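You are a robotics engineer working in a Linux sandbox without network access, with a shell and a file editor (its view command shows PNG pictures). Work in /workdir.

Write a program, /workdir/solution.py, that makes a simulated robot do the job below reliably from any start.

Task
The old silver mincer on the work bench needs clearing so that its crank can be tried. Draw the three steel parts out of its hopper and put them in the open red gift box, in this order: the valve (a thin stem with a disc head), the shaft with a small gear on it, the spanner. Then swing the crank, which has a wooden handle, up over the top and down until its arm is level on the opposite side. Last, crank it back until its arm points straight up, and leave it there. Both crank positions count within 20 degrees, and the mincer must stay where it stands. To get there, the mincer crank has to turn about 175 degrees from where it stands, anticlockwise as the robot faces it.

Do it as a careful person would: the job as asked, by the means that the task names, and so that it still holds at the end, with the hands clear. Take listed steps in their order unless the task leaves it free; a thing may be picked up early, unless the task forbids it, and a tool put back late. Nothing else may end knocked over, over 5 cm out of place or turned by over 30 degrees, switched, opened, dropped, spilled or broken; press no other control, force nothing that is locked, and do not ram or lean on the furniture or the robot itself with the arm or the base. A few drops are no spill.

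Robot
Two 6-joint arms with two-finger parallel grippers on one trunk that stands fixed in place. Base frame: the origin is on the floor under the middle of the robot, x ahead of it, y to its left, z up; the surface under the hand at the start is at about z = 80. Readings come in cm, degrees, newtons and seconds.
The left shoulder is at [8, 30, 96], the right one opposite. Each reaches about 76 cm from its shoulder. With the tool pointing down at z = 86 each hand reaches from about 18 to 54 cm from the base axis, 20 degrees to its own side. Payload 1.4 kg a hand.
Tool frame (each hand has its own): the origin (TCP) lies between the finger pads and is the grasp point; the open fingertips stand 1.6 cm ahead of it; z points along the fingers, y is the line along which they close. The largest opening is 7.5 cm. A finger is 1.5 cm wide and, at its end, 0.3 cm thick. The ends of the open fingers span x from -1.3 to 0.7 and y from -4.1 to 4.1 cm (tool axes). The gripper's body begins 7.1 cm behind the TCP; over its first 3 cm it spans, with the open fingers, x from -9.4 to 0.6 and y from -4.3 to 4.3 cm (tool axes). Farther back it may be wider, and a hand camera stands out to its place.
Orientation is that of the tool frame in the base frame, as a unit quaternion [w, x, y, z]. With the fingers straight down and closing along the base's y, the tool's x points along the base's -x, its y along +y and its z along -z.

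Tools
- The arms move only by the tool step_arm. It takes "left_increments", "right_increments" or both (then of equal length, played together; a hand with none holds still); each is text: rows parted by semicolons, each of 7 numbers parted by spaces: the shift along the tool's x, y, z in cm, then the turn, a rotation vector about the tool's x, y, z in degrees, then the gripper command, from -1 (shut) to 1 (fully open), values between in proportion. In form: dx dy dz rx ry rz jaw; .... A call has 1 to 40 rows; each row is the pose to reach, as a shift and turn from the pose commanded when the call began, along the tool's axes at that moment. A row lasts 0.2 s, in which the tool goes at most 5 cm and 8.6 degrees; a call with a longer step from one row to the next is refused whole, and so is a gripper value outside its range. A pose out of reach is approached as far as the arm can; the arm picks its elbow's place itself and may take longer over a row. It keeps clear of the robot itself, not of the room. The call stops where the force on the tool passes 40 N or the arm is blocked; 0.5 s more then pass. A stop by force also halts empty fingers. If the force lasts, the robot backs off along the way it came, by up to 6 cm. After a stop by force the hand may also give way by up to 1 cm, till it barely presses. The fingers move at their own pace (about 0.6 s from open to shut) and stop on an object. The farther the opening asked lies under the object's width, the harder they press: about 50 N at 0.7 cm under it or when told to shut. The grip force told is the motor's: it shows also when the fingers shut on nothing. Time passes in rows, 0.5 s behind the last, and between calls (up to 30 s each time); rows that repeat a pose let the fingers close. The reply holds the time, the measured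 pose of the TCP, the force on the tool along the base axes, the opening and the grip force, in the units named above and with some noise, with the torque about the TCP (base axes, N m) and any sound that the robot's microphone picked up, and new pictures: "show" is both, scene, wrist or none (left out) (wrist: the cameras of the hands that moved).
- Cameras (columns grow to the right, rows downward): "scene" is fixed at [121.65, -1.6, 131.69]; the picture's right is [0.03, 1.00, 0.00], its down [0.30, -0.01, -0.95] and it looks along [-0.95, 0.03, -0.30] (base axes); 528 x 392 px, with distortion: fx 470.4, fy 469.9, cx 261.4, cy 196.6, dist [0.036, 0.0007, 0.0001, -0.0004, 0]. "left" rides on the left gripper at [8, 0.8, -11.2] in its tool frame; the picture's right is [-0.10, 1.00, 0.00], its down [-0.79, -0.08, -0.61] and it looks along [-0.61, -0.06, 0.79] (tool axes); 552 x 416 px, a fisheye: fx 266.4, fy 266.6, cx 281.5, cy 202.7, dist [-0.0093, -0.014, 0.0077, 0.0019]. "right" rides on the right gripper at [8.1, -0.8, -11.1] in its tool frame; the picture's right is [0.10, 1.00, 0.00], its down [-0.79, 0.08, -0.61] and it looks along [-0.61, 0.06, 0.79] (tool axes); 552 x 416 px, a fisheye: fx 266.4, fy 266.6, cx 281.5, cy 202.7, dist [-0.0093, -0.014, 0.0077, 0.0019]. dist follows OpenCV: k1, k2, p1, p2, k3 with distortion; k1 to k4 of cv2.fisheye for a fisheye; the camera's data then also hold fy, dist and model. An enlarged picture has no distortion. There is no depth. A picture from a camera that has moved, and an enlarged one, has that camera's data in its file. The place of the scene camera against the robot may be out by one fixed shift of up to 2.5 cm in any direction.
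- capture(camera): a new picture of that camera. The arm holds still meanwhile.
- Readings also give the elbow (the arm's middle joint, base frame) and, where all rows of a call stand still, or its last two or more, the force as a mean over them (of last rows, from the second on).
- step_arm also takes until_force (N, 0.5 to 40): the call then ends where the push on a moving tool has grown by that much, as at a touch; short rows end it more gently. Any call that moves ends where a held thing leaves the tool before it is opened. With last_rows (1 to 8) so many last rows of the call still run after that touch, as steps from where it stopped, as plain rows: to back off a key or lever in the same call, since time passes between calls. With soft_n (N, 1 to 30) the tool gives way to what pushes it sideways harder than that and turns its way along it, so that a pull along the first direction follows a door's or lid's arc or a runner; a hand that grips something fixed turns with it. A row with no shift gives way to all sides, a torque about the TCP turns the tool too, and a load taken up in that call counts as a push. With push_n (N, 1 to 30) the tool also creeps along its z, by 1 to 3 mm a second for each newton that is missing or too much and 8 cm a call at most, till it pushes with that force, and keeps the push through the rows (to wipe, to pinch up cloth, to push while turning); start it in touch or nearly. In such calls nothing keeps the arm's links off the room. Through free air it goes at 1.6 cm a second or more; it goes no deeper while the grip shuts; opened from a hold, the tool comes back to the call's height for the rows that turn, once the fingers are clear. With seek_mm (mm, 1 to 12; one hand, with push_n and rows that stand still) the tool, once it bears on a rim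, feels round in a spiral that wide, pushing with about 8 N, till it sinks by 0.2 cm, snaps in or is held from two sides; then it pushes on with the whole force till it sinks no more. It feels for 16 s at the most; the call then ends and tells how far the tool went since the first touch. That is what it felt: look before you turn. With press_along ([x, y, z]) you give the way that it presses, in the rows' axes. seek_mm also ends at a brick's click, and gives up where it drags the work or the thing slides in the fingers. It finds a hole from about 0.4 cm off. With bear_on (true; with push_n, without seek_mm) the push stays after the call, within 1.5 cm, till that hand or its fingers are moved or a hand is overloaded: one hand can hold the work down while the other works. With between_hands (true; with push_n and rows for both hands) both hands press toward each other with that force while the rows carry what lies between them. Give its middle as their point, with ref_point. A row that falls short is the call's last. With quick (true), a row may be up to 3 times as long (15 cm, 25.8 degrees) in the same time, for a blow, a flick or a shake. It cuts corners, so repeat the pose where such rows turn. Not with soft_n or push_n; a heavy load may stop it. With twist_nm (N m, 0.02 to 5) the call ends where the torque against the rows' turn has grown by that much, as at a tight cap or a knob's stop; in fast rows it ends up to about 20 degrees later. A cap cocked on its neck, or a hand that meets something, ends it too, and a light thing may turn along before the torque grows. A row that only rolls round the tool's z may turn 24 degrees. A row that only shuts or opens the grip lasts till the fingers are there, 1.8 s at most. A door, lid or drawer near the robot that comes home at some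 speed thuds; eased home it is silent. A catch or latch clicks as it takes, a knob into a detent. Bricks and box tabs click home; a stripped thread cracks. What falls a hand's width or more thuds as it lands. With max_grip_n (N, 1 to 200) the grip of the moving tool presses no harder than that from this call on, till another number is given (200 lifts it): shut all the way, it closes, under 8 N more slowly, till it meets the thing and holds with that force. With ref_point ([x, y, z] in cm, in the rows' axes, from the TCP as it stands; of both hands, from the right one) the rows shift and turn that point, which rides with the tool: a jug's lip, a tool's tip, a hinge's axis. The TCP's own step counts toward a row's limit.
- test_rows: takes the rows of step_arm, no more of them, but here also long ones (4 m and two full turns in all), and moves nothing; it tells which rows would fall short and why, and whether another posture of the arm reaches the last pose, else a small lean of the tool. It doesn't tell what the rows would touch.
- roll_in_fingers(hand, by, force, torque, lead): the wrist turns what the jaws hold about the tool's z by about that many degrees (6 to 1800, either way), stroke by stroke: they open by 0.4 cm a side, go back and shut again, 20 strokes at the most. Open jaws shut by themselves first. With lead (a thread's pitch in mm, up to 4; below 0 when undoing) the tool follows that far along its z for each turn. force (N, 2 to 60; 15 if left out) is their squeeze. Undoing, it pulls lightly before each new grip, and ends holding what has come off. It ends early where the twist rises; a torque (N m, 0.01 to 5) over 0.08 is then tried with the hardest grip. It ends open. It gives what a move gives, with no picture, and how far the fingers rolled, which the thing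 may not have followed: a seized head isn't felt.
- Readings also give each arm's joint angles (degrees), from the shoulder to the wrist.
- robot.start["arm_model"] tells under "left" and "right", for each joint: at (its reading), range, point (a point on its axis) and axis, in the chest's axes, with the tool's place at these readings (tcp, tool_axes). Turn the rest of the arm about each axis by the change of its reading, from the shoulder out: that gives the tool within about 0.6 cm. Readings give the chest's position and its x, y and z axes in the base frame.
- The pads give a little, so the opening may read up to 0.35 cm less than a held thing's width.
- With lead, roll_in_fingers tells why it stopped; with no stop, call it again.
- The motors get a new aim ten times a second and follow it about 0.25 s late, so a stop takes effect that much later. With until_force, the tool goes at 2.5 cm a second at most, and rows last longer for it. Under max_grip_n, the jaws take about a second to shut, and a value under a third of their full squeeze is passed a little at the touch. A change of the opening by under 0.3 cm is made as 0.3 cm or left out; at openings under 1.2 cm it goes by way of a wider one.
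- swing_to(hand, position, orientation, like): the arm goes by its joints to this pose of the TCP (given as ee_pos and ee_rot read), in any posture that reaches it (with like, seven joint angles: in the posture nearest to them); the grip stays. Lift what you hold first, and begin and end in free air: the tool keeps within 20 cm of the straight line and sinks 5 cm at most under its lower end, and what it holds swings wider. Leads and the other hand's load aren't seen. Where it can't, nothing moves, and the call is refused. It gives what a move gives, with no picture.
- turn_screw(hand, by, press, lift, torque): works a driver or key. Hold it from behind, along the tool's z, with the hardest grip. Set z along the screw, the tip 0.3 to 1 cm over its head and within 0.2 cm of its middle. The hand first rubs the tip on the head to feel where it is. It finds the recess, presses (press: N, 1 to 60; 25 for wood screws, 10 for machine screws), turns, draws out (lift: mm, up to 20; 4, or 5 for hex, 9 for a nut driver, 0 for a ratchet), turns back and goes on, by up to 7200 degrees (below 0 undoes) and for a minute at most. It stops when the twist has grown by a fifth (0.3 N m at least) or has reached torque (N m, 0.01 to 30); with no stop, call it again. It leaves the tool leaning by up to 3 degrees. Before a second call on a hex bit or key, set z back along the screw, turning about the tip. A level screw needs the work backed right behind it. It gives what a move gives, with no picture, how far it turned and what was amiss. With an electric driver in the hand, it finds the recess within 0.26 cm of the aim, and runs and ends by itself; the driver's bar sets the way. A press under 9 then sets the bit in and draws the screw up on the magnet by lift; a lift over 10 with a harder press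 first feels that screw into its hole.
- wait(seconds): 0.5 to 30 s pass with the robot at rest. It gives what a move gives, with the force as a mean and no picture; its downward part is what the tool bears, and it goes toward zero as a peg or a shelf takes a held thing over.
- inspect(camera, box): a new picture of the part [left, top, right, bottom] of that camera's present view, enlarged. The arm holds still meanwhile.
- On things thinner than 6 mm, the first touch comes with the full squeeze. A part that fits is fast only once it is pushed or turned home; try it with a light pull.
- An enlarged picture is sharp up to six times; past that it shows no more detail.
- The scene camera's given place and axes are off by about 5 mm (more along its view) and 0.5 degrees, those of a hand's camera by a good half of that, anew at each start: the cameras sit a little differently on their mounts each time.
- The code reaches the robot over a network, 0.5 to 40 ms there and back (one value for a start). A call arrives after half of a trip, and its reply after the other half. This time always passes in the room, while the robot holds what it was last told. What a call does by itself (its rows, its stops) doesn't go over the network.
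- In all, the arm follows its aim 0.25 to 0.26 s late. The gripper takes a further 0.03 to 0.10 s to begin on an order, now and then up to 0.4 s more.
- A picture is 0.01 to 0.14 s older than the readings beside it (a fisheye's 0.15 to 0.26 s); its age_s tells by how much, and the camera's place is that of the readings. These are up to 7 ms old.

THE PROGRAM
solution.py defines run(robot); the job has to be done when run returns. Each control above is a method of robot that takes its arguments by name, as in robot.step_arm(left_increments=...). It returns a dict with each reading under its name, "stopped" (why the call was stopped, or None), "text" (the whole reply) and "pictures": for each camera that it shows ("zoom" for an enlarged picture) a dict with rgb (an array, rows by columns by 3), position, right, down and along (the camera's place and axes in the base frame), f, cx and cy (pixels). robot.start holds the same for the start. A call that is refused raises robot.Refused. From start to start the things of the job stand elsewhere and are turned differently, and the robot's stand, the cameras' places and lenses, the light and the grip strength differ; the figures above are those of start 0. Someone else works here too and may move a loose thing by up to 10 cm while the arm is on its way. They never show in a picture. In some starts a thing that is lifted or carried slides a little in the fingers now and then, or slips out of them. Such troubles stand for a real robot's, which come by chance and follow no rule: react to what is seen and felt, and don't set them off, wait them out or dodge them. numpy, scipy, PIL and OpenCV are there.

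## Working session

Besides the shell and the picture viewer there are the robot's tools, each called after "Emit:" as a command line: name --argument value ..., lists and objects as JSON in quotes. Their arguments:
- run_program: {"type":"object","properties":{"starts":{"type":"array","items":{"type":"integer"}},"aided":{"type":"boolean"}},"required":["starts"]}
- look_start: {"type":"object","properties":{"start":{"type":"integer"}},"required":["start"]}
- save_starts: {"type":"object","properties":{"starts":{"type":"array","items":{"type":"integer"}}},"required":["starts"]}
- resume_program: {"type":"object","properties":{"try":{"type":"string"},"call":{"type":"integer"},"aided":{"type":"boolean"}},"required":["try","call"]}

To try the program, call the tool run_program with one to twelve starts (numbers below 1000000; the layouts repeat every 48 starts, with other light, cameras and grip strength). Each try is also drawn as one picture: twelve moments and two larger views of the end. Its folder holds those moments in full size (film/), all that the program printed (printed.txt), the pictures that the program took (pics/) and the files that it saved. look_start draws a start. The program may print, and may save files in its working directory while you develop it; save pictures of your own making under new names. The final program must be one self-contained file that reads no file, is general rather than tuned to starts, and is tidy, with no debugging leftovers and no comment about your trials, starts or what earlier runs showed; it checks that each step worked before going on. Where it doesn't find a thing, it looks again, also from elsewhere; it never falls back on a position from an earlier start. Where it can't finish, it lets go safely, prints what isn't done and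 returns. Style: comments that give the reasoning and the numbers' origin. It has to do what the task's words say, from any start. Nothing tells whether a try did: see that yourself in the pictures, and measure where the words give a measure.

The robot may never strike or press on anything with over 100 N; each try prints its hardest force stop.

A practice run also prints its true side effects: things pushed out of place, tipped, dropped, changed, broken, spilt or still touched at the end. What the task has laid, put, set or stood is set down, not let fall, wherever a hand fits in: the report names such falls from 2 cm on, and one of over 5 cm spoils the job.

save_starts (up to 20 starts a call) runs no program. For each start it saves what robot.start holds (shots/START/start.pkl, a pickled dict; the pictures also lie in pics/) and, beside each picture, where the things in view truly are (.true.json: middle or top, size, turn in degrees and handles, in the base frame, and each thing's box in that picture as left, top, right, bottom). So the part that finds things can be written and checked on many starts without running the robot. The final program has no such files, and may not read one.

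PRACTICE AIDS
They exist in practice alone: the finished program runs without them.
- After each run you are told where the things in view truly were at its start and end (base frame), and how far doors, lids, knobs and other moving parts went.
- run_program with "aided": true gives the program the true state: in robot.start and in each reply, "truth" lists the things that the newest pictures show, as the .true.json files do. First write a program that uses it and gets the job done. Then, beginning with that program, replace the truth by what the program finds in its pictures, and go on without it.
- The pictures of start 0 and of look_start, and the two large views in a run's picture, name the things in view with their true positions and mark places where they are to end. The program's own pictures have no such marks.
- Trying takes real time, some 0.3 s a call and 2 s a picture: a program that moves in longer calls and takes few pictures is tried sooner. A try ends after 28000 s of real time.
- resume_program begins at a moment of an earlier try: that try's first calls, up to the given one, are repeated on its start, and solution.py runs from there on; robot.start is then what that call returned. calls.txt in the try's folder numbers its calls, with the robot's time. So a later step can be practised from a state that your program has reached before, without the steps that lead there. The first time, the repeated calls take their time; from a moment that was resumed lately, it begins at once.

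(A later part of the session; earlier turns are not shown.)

```bash
cd /workdir && cat src/c_things.py src/d_arms.py
```

```text
# -------------------------------------------------------------------- things
# All sizes were measured in enlarged pictures of the things, to about 0.5 mm.

BENCH = 80.0  # height of the bench's top


class Part:
    """A steel part. Its z runs from its middle to the head that stands out of the hopper, its x away
    from the robot through the spanner's flat side."""

    def __init__(self, name, pieces, middle, lean, socket, head, waist, tail_width, rests_at):
        self.name, self.shape = name, Shape(pieces)
        # The sockets stand in a row that is turned 25 degrees to the mincer, and lean along that row.
        self.seat = pose(middle, rot(Z, -25) @ rot(X, -lean))
        self.socket = socket  # z of the socket's mouth; what is below it can't be seen in the hopper
        self.bare = [np.maximum(piece, [-np.inf, -np.inf, socket]) for piece in pieces]
        self.head_at, self.head_width = head  # where the left hand holds it, and how wide it is there
        self.waist_at, self.waist_width = waist  # the same for the right hand
        self.tail_width = tail_width
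        self.rests_at = rests_at  # how high its middle is when it lies on something flat


def spanner_pieces():
    jaw = [(3.33, 0.6), (3.33, 1.17), (4.2, 1.12), (4.9, 0.82), (4.9, 0.6)]
    handle, neck = [(-4.9, 0.44), (1.54, 0.44)], [(1.54, 0.44), (2.69, 1.12), (3.33, 1.17)]
    mirrored = [[(z, -y) for z, y in outline] for outline in (handle, neck, jaw)]
    return [plate(outline, 0.4) for outline in (handle + mirrored[0], neck + mirrored[1], jaw, mirrored[2])]


# The spanner stands close before the valve's stem, so the valve is taken by the rim of its disc: the pads
# begin 0.6 cm below the grasp point, which leaves 0.55 cm both to the rim and to the spanner's jaw.
VALVE = Part("valve", [lathe([(-5.4, 0.27), (3.7, 0.27)]), lathe([(3.7, 0.27), (4.4, 0.45)]),
                       lathe([(4.4, 0.45), (4.87, 0.79)]), lathe([(4.87, 0.79), (5.1, 1.7), (5.4, 1.7)], 20)],
             middle=(8.1, 0.2, 7.1), lean=27, socket=-2.9, head=(5.05, 3.4), waist=(0.0, 0.54), tail_width=0.54, rests_at=1.0)
SHAFT = Part("shaft", [lathe([(-5.65, 0.42), (-1.65, 0.42)]), lathe([(-1.65, 0.6), (1.3, 0.6)]),
                       lathe([(-0.71, 1.18), (1.03, 1.18)], 16), lathe([(1.3, 0.36), (4.56, 0.36)]),
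                       lathe([(4.56, 0.44), (5.65, 0.44)])],
             middle=(4.6, -3.3, 7.3), lean=-14.6, socket=-2.9, head=(3.4, 0.8), waist=(-0.3, 2.36), tail_width=0.84, rests_at=1.15)
SPANNER = Part("spanner", spanner_pieces(),
               middle=(6.85, 0.15, 6.8), lean=9, socket=-2.3, head=(3.3, 2.34), waist=(-0.7, 0.4), tail_width=0.4, rests_at=0.2)
PARTS = [VALVE, SHAFT, SPANNER]

# The mincer's frame lies at the crank's pivot, with x along the crank's axis, away from the robot.
PIVOT_HEIGHT = 10.7
HOPPER_TOP = np.array([6.0, -1.0, 6.0])  # the middle of the hopper's mouth and of the parts in it
ALONG_X = pose(R=rot(Y, 90))


def hopper_pieces():
    """The hopper's wall in 24 staves, from its oval, slightly tilted mouth down to the barrel."""
    angles = np.linspace(0, 2 * np.pi, 25)
    circle = np.stack([np.cos(angles), np.sin(angles), 0 * angles], 1)
    mouth = pose([5.84, -0.42, 4.71], rot(Y, -4.1) @ rot(X, -1.6) @ rot(Z, -28.6))
    throat = pose([5.74, -0.54, 1.0], rot(Z, -28.6))
    rings = np.stack([apply(T, circle * [a - wall, b - wall, 0])
                      for T, a, b in ((mouth, 3.7, 4.81), (throat, 2.94, 3.9)) for wall in (0, 0.3)], 1)
    return [rings[i:i + 2].reshape(-1, 3) for i in range(24)]


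BODY = hopper_pieces() + placed(ALONG_X, [lathe(profile, 16) for profile in (
    [(-0.72, 1.39), (0.47, 1.39)], [(0.5, 1.06), (1.45, 1.06)],  # hub and neck
    [(1.45, 1.68), (2.2, 2.32), (3.5, 2.89), (10.5, 2.9)], [(10.55, 3.41), (13.15, 3.41)])])  # barrel and ring

# The crank's angle counts from level on the robot's right, up over the top (90) to level on its left (180).
CRANK_RADIUS = 17.28
CRANK_AT_REST = 5.7
HANDLE_TIP = -9.17
HANDLE_WIDTH = 2.34
CRANK = placed(pose([0, -CRANK_RADIUS, 0]) @ ALONG_X, [
    lathe([(HANDLE_TIP, 0.7), (-8, 1.09), (-6.5, 1.17), (-5, 1.17), (-3, 1.01), (-1.42, 0.81)], 16),
    lathe([(-1.42, 1.14), (-0.64, 1.14)], 16)]) + [
    np.vstack([block((-0.29, 0, -1.03), (0.11, 0, 1.03)),
               block((-1.17, -CRANK_RADIUS, -0.49), (-0.77, -CRANK_RADIUS, 0.49))])]


def crank_turn(angle):
    return pose(R=rot(X, -angle))


def mincer_shape(parts, angle):
    """The mincer with those parts in it and the crank at that angle, or without it for None."""
    crank = [] if angle is None else placed(crank_turn(angle), CRANK)
    return Shape(BODY + crank + [piece for part in parts for piece in placed(part.seat, part.bare)])


# The gift box's frame lies on the bench under its middle.
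BOX_HALF, BOX_WALL, BOX_HEIGHT, BOX_FLOOR = 6.55, 0.25, 9.7, 0.7
BOX = Shape([block((BOX_HALF - BOX_WALL, -BOX_HALF, 0), (BOX_HALF, BOX_HALF, BOX_HEIGHT)) @ rot(Z, turn).T
             for turn in (0, 90, 180, 270)])

# A finger is a wedge with one flat side at x = 0.58; its sections are (z, x of the slanting side, thickness).
FINGER = [(1.4, -0.53, 0.27), (0.5, -1.34, 0.37), (-1.5, -2.95, 0.76), (-4.2, -5.2, 1.9),
          (-4.8, -9.4, 2.7), (-6.3, -9.4, 2.7)]
PALM = [block((-9.4, -4.3, -9), (0.6, 4.3, -6.3)), lathe([(-17, 3), (-9, 3)], 8) - 4.41 * X]
CAMERA = [block((-1.5, -1.3, -12.8), (8, 1.3, -11.8)), block((7.2, -2, -14.1), (10.6, 2, -10.7))]


def finger_pieces(opening, sections=FINGER, margin=0.0):
    rings = [block((x - margin, opening / 2 - margin, z + margin), (0.58 + margin, opening / 2 + t + margin, z))
             for z, x, t in sections]
    return [np.vstack(pair) * [1, side, 1] for side in (1, -1) for pair in zip(rings, rings[1:])]


def hand_shape(opening):
    return Shape(finger_pieces(opening) + PALM + CAMERA)


# ---------------------------------------------------------------------- arms
# Links and limits are those of robot.start["arm_model"], the limits drawn in by 2 degrees.

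UPPER_ARM, FOREARM, WRIST = 26.39, 25.23, 7.4
WRIST_TO_TCP = np.array([4.41, 0, 16.62])
ZEROS = np.array([0, 90, 13.76, 76.29, 0, 0])  # the joints' readings with the arm stretched out level
LOWEST, HIGHEST = np.array([-148, -88, 2, -88, -88, -118]), np.array([148, 118, 175, 88, 88, 118])


class Trouble(Exception):
    """A step can't be done."""


class Slipped(Trouble):
    """The part has left the fingers."""


def solve_joints(base, T):
    """Joint angles for one or many tool poses, and by how many cm the arm could stretch farther."""
    R = T[..., :3, :3]
    wrist = T[..., :3, 3] - R @ WRIST_TO_TCP - base
    heading = np.arctan2(wrist[..., 1], wrist[..., 0])
    ahead = np.stack([np.cos(heading), np.sin(heading), 0 * heading], -1)
    x_side, y_side, z_side = ((R[..., k] * np.cross(Z, ahead)).sum(-1) for k in range(3))
    tilt = np.arctan2((R[..., 2] * ahead).sum(-1), -R[..., 2, 2])
    out = np.hypot(wrist[..., 0], wrist[..., 1]) - 2 - WRIST * np.sin(tilt)
    up = wrist[..., 2] + WRIST * np.cos(tilt)
    span = np.hypot(out, up)
    bend = np.arccos(((span ** 2 - UPPER_ARM ** 2 - FOREARM ** 2) / (2 * UPPER_ARM * FOREARM)).clip(-1, 1))
    rise = np.arctan2(up, out) + np.arctan2(FOREARM * np.sin(bend), UPPER_ARM + FOREARM * np.cos(bend))
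    angles = [heading, -rise, bend, rise - bend - tilt, np.arcsin(z_side.clip(-1, 1)), np.arctan2(x_side, y_side)]
    return np.degrees(np.stack(angles, -1)) + ZEROS, UPPER_ARM + FOREARM - span


def tool_pose(base, joints):
    heading, drop, bend, nod, side, roll = joints - ZEROS
    tilt = -drop - bend - nod
    reach = rot(Y, drop) @ X * UPPER_ARM + rot(Y, drop + bend) @ X * FOREARM - rot(Y, -tilt) @ Z * WRIST
    R = rot(Z, heading) @ rot(Y, -tilt) @ rot(X, side) @ pointing(0, 0, roll)
    return pose(base + rot(Z, heading) @ (2 * X + reach) + R @ WRIST_TO_TCP, R)


class Belief:
    """A Kalman filter over everything that the pictures tell about, in named groups of numbers.

    The hands lie up to 2 cm and 6 degrees from their readings. One constant offset for each joint explains
    that to about 0.2 cm and 0.7 degrees; the rest, the play, holds only near one posture. Every sight of a
    known shape tells something about both."""

    PLAY = 0.5  # degrees in each joint

    def __init__(self):
        sizes = {"left": 6, "right": 6, "left play": 6, "right play": 6,  # joint offsets
                 "mincer": 4, "box": 4,  # x, y, z, heading
                 "crank": 1, "part": 6}  # its angle; shift and turn of the part in hand or about to be taken
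        ends = np.cumsum(list(sizes.values()))
        self.slots = {name: slice(end - size, end) for (name, size), end in zip(sizes.items(), ends)}
        self.state, self.covariance = np.zeros(ends[-1]), np.zeros((ends[-1], ends[-1]))
        for side in ("left", "right"):
            self.reset(side, 0, [0.7, 2.2, 2.5, 3, 1.8, 3])
            self.reset(side + " play", 0, self.PLAY)

    def __getitem__(self, name):
        return self.state[self.slots[name]]

    def scale(self, name, factor):
        slot = self.slots[name]
        self.state[slot] *= factor
        self.covariance[slot] *= factor
        self.covariance[:, slot] *= factor

    def loosen(self, name, deviations):
        slot = self.slots[name]
        self.covariance[slot, slot] += np.diag(np.square(deviations) * np.ones(len(self[name])))

    def reset(self, name, values, deviations):
        self.scale(name, 0)
        self.state[self.slots[name]] = values
        self.loosen(name, deviations)

    def travel(self, side, degrees):
        """What was learnt about an arm's play fades over some 40 degrees of its joints' travel."""
        kept = np.exp(-degrees / 40)
        self.scale(side + " play", kept)
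        self.loosen(side + " play", self.PLAY * np.sqrt(1 - kept ** 2))

    def standing(self, name):
        return pose(self[name][:3], rot(Z, self[name][3]))

    def stand(self, name, T, height, shift, turn):
        self.reset(name, [*T[:2, 3], height, turn_of(T[:3, :3])[2]], [shift, shift, 0.2, turn])

    def effect(self, place, centre):
        """How each number of the state nudges the pose that the function place gives."""
        before, columns = place(), []
        for i in range(len(self.state)):
            self.state[i] += 0.01
            columns.append(nudge_between(before, place(), centre) / 0.01)
            self.state[i] -= 0.01
        return np.array(columns).T

    def learn(self, J, doubt, match):
        gain = self.covariance @ J.T @ inv(doubt)
        self.state += gain @ match.d
        self.covariance -= gain @ (doubt - match.covariance) @ gain.T


class Arm:
    """One arm, steered in true poses: its readings corrected by the belief."""

    def __init__(self, robot, side, belief):
        self.robot, self.side, self.belief = robot, side, belief
        self.base = np.array([6, 30 if side == "left" else -30, 96])
        self.reply = self.reading = self.joints = self.width = None
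        self.note(robot.start)
        self.opening, self.laden = 7.5, False
        self.aim = self.joints  # the joint angles last commanded
        self.way = np.zeros(6)  # the direction in which each joint last turned
        self.sag = np.zeros(6)  # how far each joint gives under the load
        self.lens = View(robot.start["pictures"][side], inv(self.reading))  # the camera in the tool's frame
        self.mount = np.eye(4)
        self.calibrate_camera(robot.start["pictures"][side])

    def note(self, reply):
        w, x, y, z = reply[self.side + "_ee_rot"]
        self.reading = pose(reply[self.side + "_ee_pos"], Rotation.from_quat([x, y, z, w]).as_matrix())
        self.reply, self.joints = reply, solve_joints(self.base, self.reading)[0]
        self.width = reply[self.side + "_width"]

    @property
    def offsets(self):
        return self.belief[self.side] + self.belief[self.side + " play"]

    @property
    def pose(self):
        return tool_pose(self.base, self.joints + self.offsets)

    def slack(self, T):
        """How well poses are in reach, in cm of stretch or 8 degrees to a joint's limit; below 0 they aren't."""
        joints, spare = solve_joints(self.base, np.asarray(T))
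        joints = joints - self.offsets
        return np.minimum(spare, np.minimum(joints - LOWEST, HIGHEST - joints).min(-1) / 8)

    @staticmethod
    def friction(joints):
        """By how many degrees each joint stops short of its aim; the shoulder's grows with its load."""
        drop, bend = np.radians(joints - ZEROS)[1:3]
        out = UPPER_ARM * np.cos(drop) + FOREARM * np.cos(drop + bend)
        return np.array([0.17, max(0.3, 0.019 * out), 0.55, 0.5, 0.33, 0.25])

    def send(self, aims, **options):
        """Commands joint angles row by row. Tells whether that went without a stop."""
        before, poses = self.joints, [tool_pose(self.base, self.aim)]
        for aim in aims:
            poses += line(poses[-1], tool_pose(self.base, aim), 4.8, 8.3)  # a row may go 5 cm and 8.6 degrees
        for first in range(0, len(poses) - 1, 40):
            rows = [inv(poses[first]) @ T for T in poses[first + 1:first + 41]]
            text = ";".join(" ".join("%.4f" % value for value in (*T[:3, 3], *turn_of(T[:3, :3]),
                                                                  self.opening / 3.75 - 1)) for T in rows)
            self.note(self.robot.step_arm(**{self.side + "_increments": text}, **options))
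            stopped = self.reply["stopped"] or "out of reach" in self.reply["text"]
            if stopped:
                break
        self.belief.travel(self.side, norm(self.joints - before))
        self.aim = aims[-1]
        if stopped:  # the next rows count from where the arm has got to; a row that fell short keeps its lead
            self.aim = self.joints + (0 if self.reply["stopped"] else (self.aim - self.joints).clip(-3, 3))
        if self.laden and self.width < 0.1:
            self.laden = False
            raise Slipped("the part has slipped out of the %s hand" % self.side)
        return not stopped

    def follow(self, path, **options):
        """Goes through true poses, each joint led by its friction and sag so that it ends where it should."""
        at = start = self.joints
        lead, aims = self.aim - at, []
        for goal in solve_joints(self.base, np.array(path))[0] - self.offsets:
            turning, far = np.abs(goal - at) > 0.1, np.abs(goal - start) > 2
            way = np.where(turning, np.sign(goal - at), self.way)
            # A joint that goes on a little the same way keeps the lead that it has just proved to need.
            # One that turns back a little gets less than its friction, as falling short is easier to mend.
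            fresh = self.sag + way * self.friction(goal) * np.where(far, 1, 0.7)
            lead = np.where(far | (way != self.way), fresh, lead)
            at, self.way = np.where(turning, goal, at), way
            aims.append(at + lead)
            aims[-1][2] = max(aims[-1][2], ZEROS[2] + 3)  # the elbow never goes through its straight place
        if not self.send(aims, **options):
            self.way = np.zeros(6)
            return False
        given = self.aim - self.joints - self.way * self.friction(self.joints)
        if norm(self.joints - start) > 10:  # no load here gives 2 degrees: more than that is a miscounted aim
            self.aim = self.aim - given + given.clip(-2, 2)
        self.sag += np.where(self.way * (self.joints - start) > 0.3, 0.5 * (given.clip(-2, 2) - self.sag), 0)
        return True

    def move(self, goal, step=3.0, within=None, **options):
        """Goes straight to goal, step cm a row, and corrects itself until it is within so many cm."""
        if self.slack(goal) < -0.7:
            raise Trouble("a pose is out of the %s arm's reach" % self.side)
        path = line(self.pose, goal, step)
        if self.slack(path).min() < 0:  # where the straight way leaves the reach, the joints' own way doesn't
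            ends = self.joints + self.offsets, solve_joints(self.base, goal)[0]
            path = [tool_pose(self.base, joints) for joints in np.linspace(*ends, len(path) + 1)[1:]]
        if not self.follow(path, **options):
            return False
        for _ in range(0 if within is None else 5):
            if norm(self.pose[:3, 3] - goal[:3, 3]) < within:
                break
            if not self.follow([goal], **options):
                return False
        return True

    def grip(self, opening, **options):
        self.opening, self.laden = min(opening, 7.5), False
        self.send([self.aim], **options)

    def holds(self, width):
        """Whether the shut fingers stand at a thing's width; the pads give by up to 0.35 cm."""
        return max(width - 0.6, 0.08) < self.width < width + 0.4

    def calibrate_camera(self, picture):
        """The camera sits some 3 mm and 0.3 degrees from its given place; the fingertips show where."""
        view = View(picture, inv(self.reading))
        roots = Shape([block((-12, -9, -9), (1, 9, -3.6))])
        match = fit(view, Shape(finger_pieces(self.width, FINGER[:4])), np.eye(4), view.eye,
                    spread(0.28, 0.3, view.eye), [(roots, np.eye(4))], draws=2500)
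        self.mount = inv(match.pose)
        return match.quality

    def look(self, points=None, margin=1.5):
        """A new picture, enlarged to the given points with a margin in cm."""
        if points is None:
            picture = self.robot.capture(camera=self.side)["pictures"][self.side]
        else:
            local = apply(inv(self.pose @ self.mount), points)
            pixels = self.lens.project(local)
            rim = margin * self.lens.focal[0] / norm(local.mean(0) - self.lens.eye)
            size = np.array(self.lens.rgb.shape[1::-1])
            low = (pixels.min(0) - rim).clip(0, size - 60)
            high = (pixels.max(0) + rim).clip(low + 60, size)
            picture = self.robot.inspect(camera=self.side, box=[int(v) for v in (*low, *high)])["pictures"]["zoom"]
        return View(picture, self.pose @ self.mount @ inv(self.reading))

    def screen(self):
        """The hand, as it hides things from a camera."""
        return Shape(finger_pieces(self.width, margin=0.12) + PALM), self.pose

    def sight(self, view, shape, place, centre, screens=(), good=0.3, **options):
        """Looks in this hand's view for a shape near the pose that the function place gives, and learns from
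        it. Tells whether it was found. centre is a point in the shape's frame, about the middle of what shows."""
        view.pose = self.pose @ self.mount @ self.lens.pose
        centre = apply(place(), centre)
        J = self.belief.effect(place, centre) - self.belief.effect(lambda: self.pose, centre)
        doubt = J @ self.belief.covariance @ J.T + spread(0.08, 0.5, centre)  # the shapes' own faults
        match = fit(view, shape, place(), centre, doubt, [self.screen(), *screens], **options)
        if match.quality < good or match.count < 40:
            return False
        self.belief.learn(J, doubt, match)
        return True
```

```bash
cd /workdir && cat src/e_plan.py src/z_debug.py dev/r1.py dev/mk.sh dev/sm.py dev/fs.py dev/lib.py
```

```text
# ------------------------------------------------------------------ planning

LEFT_AXES = np.array([[0, 0, 1], [0, 1, 0], [-1, 0, 0]], float)  # fingers along a part's x, camera toward its tail


def left_hold(part):
    """The left tool's pose in the part's frame."""
    return pose([0, 0, part.head_at], LEFT_AXES)


def right_hold(at, lead):
    """The right tool's pose in a part's frame: a quarter turn round it from the left's, clear of that hand,
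    and with the part's head lead degrees ahead."""
    return pose([0, 0, at], rot(Z, 90) @ LEFT_AXES @ rot(Y, -lead))


def corner_gap(a, b):
    """Signed distance from the quarter plane where a and b are both below zero."""
    return np.hypot(np.maximum(a, 0), np.maximum(b, 0)) + np.minimum(np.maximum(a, b), 0)


def rod_gap(points, a, b, radius):
    """Distance of points from a round rod that goes from a to b."""
    along = ((points - a) @ (b - a) / ((b - a) @ (b - a))).clip(0, 1)
    return norm(points - a - along[..., None] * (b - a), axis=-1) - radius


def mincer_rods(mincer, angle):
    """The mincer, roughly, as rods: handle, arm, barrel, and hopper with its parts and feet."""
    end = apply(crank_turn(angle), [0, -CRANK_RADIUS, 0])
    rods = [(end + (HANDLE_TIP + 0.8) * X, end - X, 1.2), (end - X, 0 * X, 1.1), (2 * X, 11 * X, 3.5),
            ([6, 0, -8], [7, 0, 9], 5.5)]
    return [(apply(mincer, a), apply(mincer, b), radius) for a, b, radius in rods]


def tool_poses(settings):
    """Poses from rows of x, y, z, heading, tilt, and a lean about the level line of that heading."""
    T = np.tile(np.eye(4), (len(settings), 1, 1))
    T[:, :3, :3] = Rotation.from_euler("ZXY", settings[:, [3, 5, 4]] * [1, 1, -1], degrees=True).as_matrix()
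    T[:, :3, :3] = T[:, :3, :3] @ pointing(0, 0)
    T[:, :3, 3] = settings[:, :3]
    return T


def climb(merit, start, scatter, rounds, draws=120):
    """Random search: each round draws settings like the best fifth of the last. Gives the best and its merit."""
    rng = np.random.default_rng(0)
    best, covariance = start, np.diag(np.square(scatter))
    for _ in range(rounds):
        tries = np.vstack([best, rng.multivariate_normal(best, covariance, draws)])
        merits = merit(tries)
        steps = tries[np.argsort(-merits)[:draws // 5]] - best
        best, covariance = best + steps[0], 0.4 * covariance + 0.6 * steps.T @ steps / len(steps)
    return best, merits.max()


class Laying:
    """The search for a way to lay a part, held at a given pose in the tool, on the box's floor.

    A part is only 1.3 cm shorter than the box is wide, the crank may stand over the box, and a far box can
    only be reached with the hand tilted toward its near wall. So the poses with the most room are searched,
    as settings for tool_poses in the box's frame."""

    def __init__(self, arm, part, held, opening, box, laid, rods):
        self.arm, self.part, self.held, self.box = arm, part, held, box
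        inner = np.vstack([apply(held, part.shape.wire(1.0)), Shape(finger_pieces(opening) + PALM).wire(1.0)])
        outer = Shape(CAMERA).wire(1.0)  # the camera stays outside the box, the rest inside its walls
        self.points = np.float32(np.vstack([inner, outer]))
        self.outward = np.float32(np.r_[-np.ones(len(inner)), np.ones(len(outer))])
        rods = [(np.float32(apply(inv(box), a)), np.float32(apply(inv(box), b)), radius) for a, b, radius in rods]
        self.rods = [rod for rod in rods if rod_gap(10 * Z, *rod) < 20]
        self.laid = [apply(T, [-5 * Z, 5 * Z]) for T in laid]

    def survey(self, settings):
        """The room to all sides, which is below zero where the arm doesn't reach, and the lowest point's height."""
        T = tool_poses(settings)
        moved = self.points @ np.float32(T[:, :3, :3].transpose(0, 2, 1)) + np.float32(T[:, None, :3, 3])
        beyond = np.abs(moved[..., :2]).max(-1) - BOX_HALF + BOX_WALL / 2
        gaps = [corner_gap(self.outward * beyond - BOX_WALL / 2, moved[..., 2] - BOX_HEIGHT).min(1)]
        gaps += [rod_gap(moved, *rod).min(1) - 0.2 for rod in self.rods]  # the crank's place is less sure
        return np.min(gaps + [2 * self.arm.slack(self.box @ T)], axis=0), moved[..., 2].min(1)

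    def lowered(self, settings):
        """The settings with z counted from where the hand or the part comes within 0.2 cm of the floor."""
        lowest = (tool_poses(settings)[:, 2, :3] @ self.points.T).min(1)
        return np.c_[settings[:, :2], BOX_FLOOR + 0.2 - lowest + np.abs(settings[:, 2]), settings[:, 3:]]

    def merit(self, settings):
        """Room beyond 1 cm is worth little. Next come a fall of under 2 cm, and fingertips that don't come down
        on the parts laid before."""
        settings = self.lowered(settings)
        room = self.survey(settings)[0]
        fall = (tool_poses(settings) @ self.held)[:, 2, 3] - BOX_FLOOR - self.part.rests_at
        merit = np.minimum(room, 1 + 0.1 * (room - 1)) - 0.002 * np.abs(settings[:, 5])
        merit -= 0.05 * fall + 0.1 * np.maximum(fall - 1.5, 0) + 3 * np.maximum(fall - 4, 0)
        return merit + sum(0.1 * np.minimum(rod_gap(settings[:, :3], a, b, 0) - 2.5, 0) for a, b in self.laid)

    def way_up(self, end):
        """The way out of the box and past the crank, 1.5 cm a step, and the least room on it.
        A dozen ways are followed at once, since the roomiest at first may end under the handle."""
        rng = np.random.default_rng(0)
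        scatter = np.array([0.45, 0.45, 0, 3, 3, 3])
        ways, least, costs = end[None, None], self.survey(end[None])[0], np.zeros(1)
        while self.survey(ways[0, -1:])[1][0] < BOX_HEIGHT + 5.5:  # the handle ends 4 cm over the rim
            parents = np.arange(240) % len(ways)
            changes = rng.standard_normal((240, 6)).clip(-2, 2) * np.linspace(0, 1.5, 240)[:, None] * (scatter > 0)
            steps = changes * scatter + [0, 0, 1.5, 0, 0, 0]
            halfway, room = (self.survey(ways[parents, -1] + share * steps)[0] for share in (0.5, 1))
            least = np.min([least[parents], halfway, room], axis=0)
            costs = costs[parents] + 0.015 * (changes ** 2).sum(1) - 0.2 * np.minimum(room, 2)
            kept = np.argsort(costs - 3 * np.minimum(least, 1))[:12]
            ways = np.concatenate([ways[parents], (ways[parents, -1] + steps)[:, None]], 1)[kept]
            least, costs = least[kept], costs[kept]
        return ways[0], least[0]

    def best(self):
        """Settings from the box's floor up to over it, and their merit; None where there is no way."""
        bearing = np.degrees(np.arctan2(*apply(inv(self.box), self.arm.base)[1::-1])) + 180
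        ends = []
        for heading in bearing + np.arange(-75, 76, 25):
            start = np.r_[-(pointing(heading, 26) @ self.held[:3, 3])[:2], 0, heading, 26, 0]
            ends.append(climb(self.merit, start, [1.5, 1.5, 0.5, 10, 8, 12], 14))
        found, worth = None, -np.inf
        for settings, merit in sorted(ends, key=lambda end: -end[1]):
            end = self.lowered(settings[None])
            room = self.survey(end)[0][0]
            if room > 0.3 and merit > worth + 0.05:
                way, least = self.way_up(end[0])
                merit -= min(room, 1) - min(least, 1)
                if least > 0.3 and merit > worth:
                    found, worth = way, merit
        return found, worth


# ======== development hooks (never part of the final file)
import pickle, time, os, traceback
np.set_printoptions(suppress=True, precision=2, linewidth=170)
_LOG = None; _N = [0]; _KEEP = []
def log(*a):
    global _LOG
    if _LOG is None: _LOG = open('log.txt', 'w')
    print(*a, file=_LOG, flush=True)
def overlay(view, items, flip=True):
    im = view.rgb[..., ::-1].copy()
    for shape, T, col, screens in items:
        m = Match(view, shape, T, np.zeros(3), screens, np.zeros(6)); m.sample(3)
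        for u in m.trace()[1]:
            if 0 <= u[0] < im.shape[1] - 1 and 0 <= u[1] < im.shape[0] - 1: im[int(u[1] + .5), int(u[0] + .5)] = col
    return im[::-1, ::-1].copy() if flip else im
_fit = fit
def fit(view, shape, guess, centre, doubt, screens=(), **kw):
    t = time.time(); m = _fit(view, shape, guess, centre, doubt, screens, **kw)
    who = [f.name for f in traceback.extract_stack()[:-1] if f.name not in ('sight', '<listcomp>', '<genexpr>')][-1]
    _N[0] += 1
    log('  fit %d %s q %.2f n %d score %.0f d %s %s chi %.1f (%.1fs)' % (_N[0], who, m.quality, m.count, m.score, m.d[:3], np.degrees(m.d[3:]), m.d @ inv(doubt) @ m.d, time.time() - t))
    if SAVE:
        im = overlay(view, [(shape, m.pose, (0, 255, 0), screens)])
        cv2.putText(im, '%d %s %.2f' % (_N[0], who, m.quality), (3, 14), 0, .5, (255, 255, 0), 1); cv2.imwrite('f%03d.jpg' % _N[0], im, [1, 93])
    return m
SAVE = __name__ != 'offline'
_send, _move, _look = Arm.send, Arm.move, Arm.look
_FR = []
def send(self, aims, **kw):
    try: ok = _send(self, aims, **kw)
    except Slipped: log('SLIPPED', self.pose[:3, 3], self.reply['text']); raise
    r = self.reply; s = self.side
    snd = [l for l in r['text'].split('\n') if 'sound' in l.lower() or 'heard' in l.lower()]
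    log('    %6.1f %s n%d p %s w %.2f/%.1f g %.0f F %s lead %s %s %s' % (r['clock'], s[0], len(aims), self.pose[:3, 3], self.width, self.opening, r[s + '_grasp_force'], np.array(r[s + '_wrist_force']), self.aim - self.joints, r['stopped'] or '', snd or ''))
    if not ok or snd: log('STOP', r['text'])
    return ok
def move(self, goal, *a, **kw):
    ok = _move(self, goal, *a, **kw); e = nudge_between(goal, self.pose, goal[:3, 3])
    log('  move', self.side, traceback.extract_stack()[-2].name, goal[:3, 3], 'err', e[:3], '%.1f' % np.degrees(norm(e[3:])), 'slack %.1f' % self.slack(goal))
    return ok
def look(self, *a, **kw):
    v = _look(self, *a, **kw)
    if KEEP:
        _N[0] += 1
        pickle.dump(dict(view={k: x for k, x in v.__dict__.items() if k != 'maps'}, hand=self.pose, joints=self.joints, width=self.width, side=self.side, who=traceback.extract_stack()[-2].name, state=self.belief.state.copy()), open('v%03d.pkl' % _N[0], 'wb'))
    return v
KEEP = True
Arm.send, Arm.move, Arm.look = send, move, look
def truth(r, name):
    for x in r.get('truth', []):
        if x['name'] == name and (name != 'gift box' or x['size'][2] > 5): return x
def run(robot):
    job=Job(robot)
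    try:
        for arm in (job.left,job.right): arm.move(shifted(arm.pose,[-2,0,12]))
        job.find_mincer(); job.find_box(); job.see_mincer(job.right,job.right.look())
        log(job.belief.state)
        for part in PARTS:
            hold=job.choose_hold(part)
            job.draw(part)
            job.hand_over(part,*hold)
            job.lay(part)
            log(job.belief.state)
        job.turn_crank()
    except Exception:
        log(traceback.format_exc()); print(traceback.format_exc()[-200:])
        robot.wait(seconds=1); robot.capture(camera='scene'); job.left.look(); job.right.look()
#!/bin/bash
cd /workdir; cat src/[a-y]_*.py src/z_debug.py "$@" > solution.py
import sys,glob,re,collections
V='-v' in sys.argv; Q='-q' in sys.argv
for pat in [a for a in sys.argv[1:] if a[0]!='-']:
  for run in sorted(glob.glob('/workdir/runs/%s*'%pat)):
    print('==',run.split('/')[-1]); q=collections.defaultdict(list); t=0
    for l in open(run+'/log.txt'):
        m=re.match(r'  fit (\d+) (\w+) q ([\d.]+) n (\d+).*chi ([\d.]+)',l)
        if m:
            q[m[2]].append('%s%s'%(m[3][2:],'(#%s chi%.0f)'%(m[1],float(m[5])) if float(m[3])<.3 or float(m[5])>12 else ''))
            continue
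        m=re.match(r'\s+([\d.]+) [lr] n',l)
        if m: t=m[1]; continue
        m=re.match(r'  move (\w+) (\w+) \[(.*?)\] err \[(.*?)\]',l)
        if m:
            if sum(float(x)**2 for x in m[4].split())>1.0: print('  ',t,l.strip()[:120])
            continue
        if re.match(r'(STOP|SLIP|BOX|NOTE|.*Trouble|.*Error'+('|plan|release|angle|held|hold)' if V else ')'),l): print('  ',t,l.strip()[:150])
    for k,v in q.items():
        v=v if Q else [x for x in v if '#' in x]
        if v: print('   ',k,' '.join(v))
import sys,glob; sys.path.insert(0,'/workdir/dev')
from mont import mont
import cv2,pickle
run=glob.glob('/workdir/runs/%s*'%sys.argv[1])[0]; cols=int(sys.argv[2]); sc=float(sys.argv[3]); ims=[]
def get(n):
    import os; f=f"{run}/f{n:03d}.jpg"; im=cv2.imread(f) if os.path.exists(f) else None
    if im is None:
        try: d=pickle.load(open(f'{run}/v{n:03d}.pkl','rb'))
        except FileNotFoundError: return None
        im=d['view']['rgb'][::-1,::-1,::-1].copy(); cv2.putText(im,'v%d %s %s'%(n,d['side'],d['who']),(3,14),0,.5,(255,255,0),1)
    return im
for a in sys.argv[4:]:
    if '-' in a:
        lo,hi=map(int,a.split('-')); ims+=[cv2.imread(f) for f in sorted(glob.glob(run+'/f*.jpg')) if lo<=int(f[-7:-4])<=hi]
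    else: ims.append(get(int(a)))
mont([i for i in ims if i is not None],'/workdir/dev/m.png',cols,sc)
"""load the sources for offline tests"""
import sys,glob,os,pickle,json
sys.path.insert(0,'/workdir/dev')
from mont import mont
_g={'__name__':'offline'}
for f in sorted(glob.glob('/workdir/src/[a-y]_*.py')): exec(compile(open(f).read(),f,'exec'),_g)
_src=open('/workdir/src/z_debug.py').read()
exec(_src[_src.index('def overlay'):_src.index('_fit = fit')]+_src[_src.index('def truth'):],_g)
globals().update({k:v for k,v in _g.items() if not k.startswith('__')})
np.set_printoptions(suppress=True,precision=2,linewidth=170)
def start(s): return pickle.load(open(f'/workdir/shots/{s}/start.pkl','rb'))
def things(s):
    out={}
    for x in json.load(open(f'/workdir/shots/{s}/pics/000_scene.true.json'))['things']:
        if x['name']!='gift box' or x['size'][2]>5: out[x['name']]=x
    return out
def loadview(f):
    d=pickle.load(open(f,'rb')); v=View.__new__(View); v.__dict__.update(d['view'],maps={}); d['view']=v; return d
class Fake:
    def __init__(s,n): s.start=start(n)
```

```bash
cd /workdir && cat src/f_job.py
```

```text
# ----------------------------------------------------------------------- job


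def redness(view):
    red, rest = view.rgb[..., 0].astype(float), view.rgb[..., 1:].max(2).astype(float)
    return (red - rest > 0.55 * red) & (red > 45)


def box_agreement(view, red, boxes, screens):
    """For each pose of the box, the pixels of its outer walls that are red, less those that aren't and less the
    red ones in its opening; and the red share of its walls."""
    across, up = np.meshgrid(np.linspace(-5.6, 5.6, 7), np.linspace(1, 8.7, 5))
    wall = np.stack([BOX_HALF + 0 * up, across, up], -1).reshape(-1, 3)
    lid = np.stack([across, 1.4 * (up - 4.85), BOX_HEIGHT + 0 * up], -1).reshape(-1, 3)
    turns = [rot(Z, turn) for turn in (0, 90, 180, 270)]
    points = np.vstack([wall @ R.T for R in turns] + [lid])
    normals = np.repeat([R @ X for R in turns] + [Z], len(wall), axis=0)
    is_wall = normals[:, 2] == 0
    points = points @ boxes[:, :3, :3].transpose(0, 2, 1) + boxes[:, None, :3, 3]
    sight = view.eye - points
    area = np.maximum(((normals @ boxes[:, :3, :3].transpose(0, 2, 1)) * sight).sum(2), 0) / norm(sight, axis=2) ** 3
    rows, columns = np.indices(red.shape)[:, ::4, ::4]
    free = view.clear_of(view.eye + 40 * view.rays(np.stack([columns, rows], -1).reshape(-1, 2)), screens)
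    free = cv2.resize(np.uint8(free.reshape(rows.shape)), red.shape[::-1], interpolation=cv2.INTER_NEAREST)
    pixels = view.project(points)
    area *= view.read(free, pixels)
    seen_red = area * view.read(red, pixels)
    good, whole = seen_red[:, is_wall].sum(1), area[:, is_wall].sum(1)
    return good - 0.7 * (whole - good) - seen_red[:, ~is_wall].sum(1), good / (whole + 1e-9)


class Job:
    def __init__(self, robot):
        self.robot, self.belief = robot, Belief()
        self.left, self.right = (Arm(robot, side, self.belief) for side in ("left", "right"))
        self.belief.reset("crank", CRANK_AT_REST, 1)
        self.seated = list(PARTS)  # the parts still in the hopper
        self.laid = {}  # the parts' poses in the box's frame
        self.part = self.anchor = self.nominal = None

    def mincer(self):
        return self.belief.standing("mincer")

    def box(self):
        return self.belief.standing("box")

    def angle(self):
        return self.belief["crank"][0]

    def crank(self):
        return self.mincer() @ crank_turn(self.angle())

    def track(self, part, anchor, nominal, shift, turn):
        """Follows a part from now on, at the pose nominal in the frame that the function anchor gives.
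        It may be shifted and turned from there by so much along and about that frame's axes."""
        self.part, self.anchor, self.nominal = part, anchor, nominal
        self.belief.reset("part", 0, [*shift, *turn])

    def part_pose(self):
        shift, turn = np.split(self.belief["part"], 2)
        return self.anchor() @ pose(shift, rot(turn, norm(turn))) @ self.nominal

    def see_mincer(self, arm, view, crank=True, **options):
        shape = mincer_shape(self.seated, self.angle() if crank else None)
        return arm.sight(view, shape, self.mincer, HOPPER_TOP, **options)

    def find_mincer(self):
        arm, shape = self.left, mincer_shape(self.seated, self.angle())
        for position, heading in (([40, 17, 110], -20), ([44, 4, 112], -12), ([42, 28, 110], -35)):
            arm.move(pose(position, pointing(heading, 43)))
            view = arm.look()
            guess = pose([60, 5, BENCH + PIVOT_HEIGHT])
            centre = apply(guess, HOPPER_TOP)
            doubt = spread([7, 7, 0.3], [0.1, 0.1, 4], centre) + spread(0.7, 3, centre, arm.pose[:3, 3])
            match = fit(view, shape, guess, centre, doubt, [arm.screen()], draws=40000, finalists=16)
            if match.quality < 0.25:
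                continue
            self.belief.stand("mincer", match.pose, BENCH + PIVOT_HEIGHT, 3, 4)
            if not self.see_mincer(arm, view, draws=12000, good=0.25):
                continue
            arm.move(self.mincer() @ pose([-8, 10, 14], pointing(-38, 56)))
            if self.see_mincer(arm, arm.look(apply(self.mincer(), shape.corners)), draws=8000):
                return
        raise Trouble("the mincer isn't found")

    def see_box(self, view):
        screens = [(mincer_shape([], self.angle()), self.mincer())]
        return self.right.sight(view, BOX, self.box, 6 * Z, screens, good=0.4)

    def search_box(self):
        """Looks for the gift box from where the right hand stands."""
        arm = self.right
        view = arm.look()
        screens = [arm.screen(), (mincer_shape([], self.angle()), self.mincer())]
        red = redness(view)
        rows, columns = np.nonzero(red)
        spots = view.on_level(np.stack([columns, rows], 1), BENCH + BOX_HEIGHT / 2)
        spots, counts = np.unique((spots[norm(spots - arm.base, axis=1) < 85, :2] / 3).round() * 3, axis=0, return_counts=True)
        spots = spots[counts > 10]
        if not len(spots):
            return False
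        grid = np.stack(np.meshgrid(np.arange(20, 90, 1.5), np.arange(-80, 30, 1.5)), -1).reshape(-1, 2)
        grid = grid[norm(grid[:, None] - spots, axis=2).min(1) < 8]
        boxes = np.array([pose([x, y, BENCH], R) for R in (rot(Z, turn) for turn in range(0, 90, 10)) for x, y in grid])
        agreement, share = box_agreement(view, red, boxes, screens)
        self.belief.stand("box", boxes[agreement.argmax()], BENCH, 2, 6)
        return share[agreement.argmax()] > 0.55 and self.see_box(view)

    def find_box(self):
        for position, heading in (([40, -30, 108], 0), ([42, -16, 110], -10), ([40, -42, 108], 15)):
            self.right.move(pose(position, pointing(heading, 34)))
            if self.search_box():
                return
        raise Trouble("the gift box isn't found")

    def see_seated(self, part):
        arm = self.left
        zoom = np.vstack([apply(p.seat, np.vstack(p.bare)) for p in PARTS] + [HOPPER_TOP + [[0, 5, -3], [0, -5, -3]]])
        view = arm.look(apply(self.mincer(), zoom))
        if not self.see_mincer(arm, view, crank=False):
            return False
        others = mincer_shape([p for p in self.seated if p is not part], None)
        return arm.sight(view, Shape(part.bare), self.part_pose, part.head_at * Z, [(others, self.mincer())], draws=1000, finalists=4)

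    def draw(self, part):
        arm = self.left
        self.track(part, lambda: self.mincer() @ part.seat @ pose(-4 * Z), pose(4 * Z), [0.05, 0.1, 0.15], [2, 1, 1])
        for back in (8, 2.5):
            arm.move(backed(self.part_pose() @ left_hold(part), back), within=0.3)
            if not self.see_seated(part):
                raise Trouble("the %s isn't found in the hopper" % part.name)
        hold = self.part_pose() @ left_hold(part)
        arm.move(hold, step=0.7, within=0.15)
        arm.grip(0)
        if not arm.holds(part.head_width):
            raise Trouble("the %s isn't gripped" % part.name)
        arm.laden = True
        self.track(part, lambda: arm.pose, inv(left_hold(part)), [0.3, 0.05, 0.3], [1, 8, 2])
        hold = arm.pose
        arm.move(hold @ pose([-5, 0, 0]), step=0.4, within=0.5)
        self.seated.remove(part)
        self.belief.loosen("mincer", [0.2, 0.2, 0, 1])
        arm.move(backed(hold @ pose([-5.5, 0, 0]), 8))

    def see_part(self, arm, others=(), **options):
        view = arm.look(apply(self.part_pose(), self.part.shape.corners), 2.5)
        for other in others:
            tips = Shape(finger_pieces(other.width, FINGER[:4]))
            roots = Shape([block((-12, -9, -9), (1, 9, -3.6))] + PALM + CAMERA)
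            arm.sight(view, tips, lambda: other.pose, 0 * Z, [(roots, other.pose), (self.part.shape, self.part_pose())])
        return arm.sight(view, self.part.shape, self.part_pose, 0 * Z, [other.screen() for other in others], **options)

    def laying(self, part, held, width):
        return Laying(self.right, part, held, width + 1.0, self.box(), self.laid.values(),
                      mincer_rods(self.mincer(), self.angle())).best()

    def choose_hold(self, part):
        best, worth = None, -np.inf
        for at, lead, width in ((part.waist_at, 26, part.waist_width), (-4.2, 55, part.tail_width)):
            path, merit = self.laying(part, inv(right_hold(at, lead)), width)
            log('hold', at, merit)
            if merit > worth:
                best, worth = (at, lead, width), merit
            if worth > 0.6:
                break
        if best is None:
            raise Trouble("there is no way into the box for the " + part.name)
        return best

    def hand_over(self, part, at, lead, width):
        left, right = self.left, self.right
        hold = right_hold(at, lead)
        meeting = pose(apply(self.mincer(), [-8, -4, 17]), rot(Z, -45) @ rot(X, -lead)) @ pose(-at * Z)
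        left.move(meeting @ left_hold(part), within=0.6)
        self.see_part(left)
        right.grip(4.5)
        right.move(backed(self.part_pose() @ hold, 9))
        right.move(backed(self.part_pose() @ hold, 5), within=0.4)
        self.see_part(right, [left])
        right.move(backed(self.part_pose() @ hold, 2.5), within=0.3)
        self.see_part(left, [right])
        self.see_part(right, [left])
        log('held', nudge_between(np.eye(4), left_hold(part) @ inv(left.pose) @ self.part_pose(), np.zeros(3)))
        right.move(self.part_pose() @ hold, step=0.7, within=0.15)
        right.grip(0)
        if not right.holds(width):
            raise Trouble("the right hand has missed the " + part.name)
        right.laden = True
        left.grip(part.head_width + 2.5)
        self.track(part, lambda: right.pose, inv(hold), [0.3, 0.05, 0.3], [1, 3, 1])
        left.move(backed(left.pose, 6), step=1.5)
        left.grip(7.5)
        self.see_part(left, [right])
        right.look(apply(self.part_pose(), self.part.shape.corners), 2.5)
        log('held', nudge_between(np.eye(4), hold @ inv(right.pose) @ self.part_pose(), np.zeros(3)))
        left.move(shifted(left.pose, [-2, 10, 2]))

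    def check_box(self):
        """Someone may have moved the box. Tells whether it is about where it was."""
        arm = self.right
        self.belief.loosen("box", [1.2, 1.2, 0, 5])
        view = arm.look()
        if not self.see_box(view):
            return False
        if norm(apply(self.crank(), [-5, -CRANK_RADIUS, 0]) - apply(self.box(), 10 * Z)) < 16:
            self.belief.loosen("crank", 1)
            self.see_crank(arm, view)
        return True

    def on_way(self, way, height):
        """The tool's pose on a way into the box, at a height over the bench."""
        return self.box() @ tool_poses(np.array([[np.interp(height, way[:, 2], column) for column in way.T]]))[0]

    def descend(self, way, to):
        """Goes down the way to a height, 1.5 cm at a time. Gives by how much something has kept it from there."""
        arm = self.right

        def height():
            return arm.pose[2, 3] - self.box()[2, 3]

        goal = height()
        while goal > to:
            for _ in range(3):
                here = self.on_way(way, height())
                if norm(here[:2, 3] - arm.pose[:2, 3]) < 0.3:
                    break
                arm.move(here)
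            goal = max(min(goal, height()) - 1.5, to)
            for _ in range(3):
                arm.move(self.on_way(way, goal), step=0.8)
                if height() < goal + 0.5:
                    break
            else:
                return height() - to
        return 0

    def lay(self, part):
        arm = self.right
        for _ in range(4):
            box = self.box()
            way, merit = self.laying(part, inv(arm.pose) @ self.part_pose(), arm.width + 0.2)
            log('plan', merit)
            if way is None:
                raise Trouble("there is no way into the box for the " + part.name)
            top = self.on_way(way, way[-1, 2])
            back = unit((top[:3, 3] - arm.base) * [1, 1, 0])
            over = shifted(top, 2 * Z - 4 * back)
            if norm(over[:3, 3] - arm.pose[:3, 3]) > 4:
                arm.move(shifted(over, 5 * Z - 3 * back))
            arm.move(over, within=0.6)
            if not self.check_box():
                log('BOX MOVED')
                self.find_box()
                continue
            arm.look(apply(self.part_pose(), self.part.shape.corners), 2.5)
            if norm(self.box()[:3, 3] - box[:3, 3]) < 0.8:
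                break
        arm.move(self.on_way(way, way[-1, 2]), step=2)
        self.descend(way, way[-4, 2])
        if not self.check_box():
            raise Trouble('box lost')
        arm.look(apply(self.part_pose(), self.part.shape.corners), 2.5)
        short = self.descend(way, way[0, 2])
        self.laid[part] = inv(self.box()) @ self.part_pose()
        log('release', short, self.laid[part][:3, 3], self.laid[part][:3, 2])
        arm.grip(arm.width + 1.2)
        arm.follow([self.on_way(way, h) for h in np.arange(way[0, 2] + short + 1, way[-1, 2] + 1, 1.2)])
        arm.look()
        arm.move(over)
        arm.grip(7.5)
        self.check_box()
        arm.move(shifted(over, 6 * Z - 5 * back))

    def see_crank(self, arm, view):
        return arm.sight(view, Shape(CRANK), self.crank, [-3, -12, 0], [(mincer_shape([], None), self.mincer())])

    def swing(self, arm, hold, to):
        start = self.angle()
        angles = np.linspace(start, to, 2 + int(abs(to - start) / 3))[1:]
        arm.follow([self.mincer() @ hold(a) for a in angles])
        self.belief.reset("crank", to, 3)

    def turn_crank(self):
        left, right = self.left, self.right

        def pinch(angle):
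            return crank_turn(angle) @ pose([-5.5, -CRANK_RADIUS, 0], rot(X, 22) @ pointing(0, 48))

        def cage(angle):
            T = crank_turn(angle) @ pose([-6.2, -CRANK_RADIUS + 1.0, 0], rot(X, 90) @ pointing(0, 90))
            return pose(T[:3, 3], rot(Y, 17 * np.clip(angle / 90 - 1, 0, 1)) @ T[:3, :3])

        change = max(range(30, 56, 5), key=lambda a: min(right.slack(backed(self.mincer() @ pinch(a), 5)),
                                                         left.slack(self.mincer() @ cage(a - 4))))
        left.move(self.mincer() @ pose([-17, 12, 14], pointing(-30, 50)))
        right.grip(5.5)
        right.move(backed(self.mincer() @ pinch(self.angle()), 12))
        self.see_crank(right, right.look())
        right.move(backed(self.mincer() @ pinch(self.angle()), 4), within=0.3)
        self.see_crank(right, right.look())
        right.move(self.mincer() @ pinch(self.angle()), step=1, within=0.2)
        right.grip(0, max_grip_n=15)
        self.swing(right, pinch, change)
        right.grip(6)
        right.move(backed(right.pose, 5), step=1.5)
        self.see_crank(right, right.look())
        right.move(shifted(right.pose, [-7, -5, 2]))
        right.move(pose([36, -42, 108], pointing(-10, 45)))
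        self.see_crank(left, left.look())
        log('angle', change, self.angle(), self.belief['mincer'])
        left.move(backed(self.mincer() @ cage(self.angle()), 9), within=0.4)
        self.see_crank(left, left.look())
        left.move(self.mincer() @ cage(self.angle()), step=1, within=0.3)
        self.see_crank(left, left.look())
        left.grip(4.2)
        for to in (90, 135, 183, 135, 87):
            self.swing(left, cage, to)
            self.see_crank(left, left.look())
            log('angle', to, self.angle(), apply(inv(left.pose) @ self.crank(), [-5.5, -CRANK_RADIUS, 0]))
        left.grip(7.5)
        left.move(backed(left.pose, 9), step=1.5)
        left.move(self.mincer() @ pose([-17, 12, 14], pointing(-30, 50)))
        self.belief.loosen("mincer", [0.5, 0.5, 0, 2])
        self.see_crank(left, left.look())
        log('angle', self.angle(), self.belief['mincer'])
```

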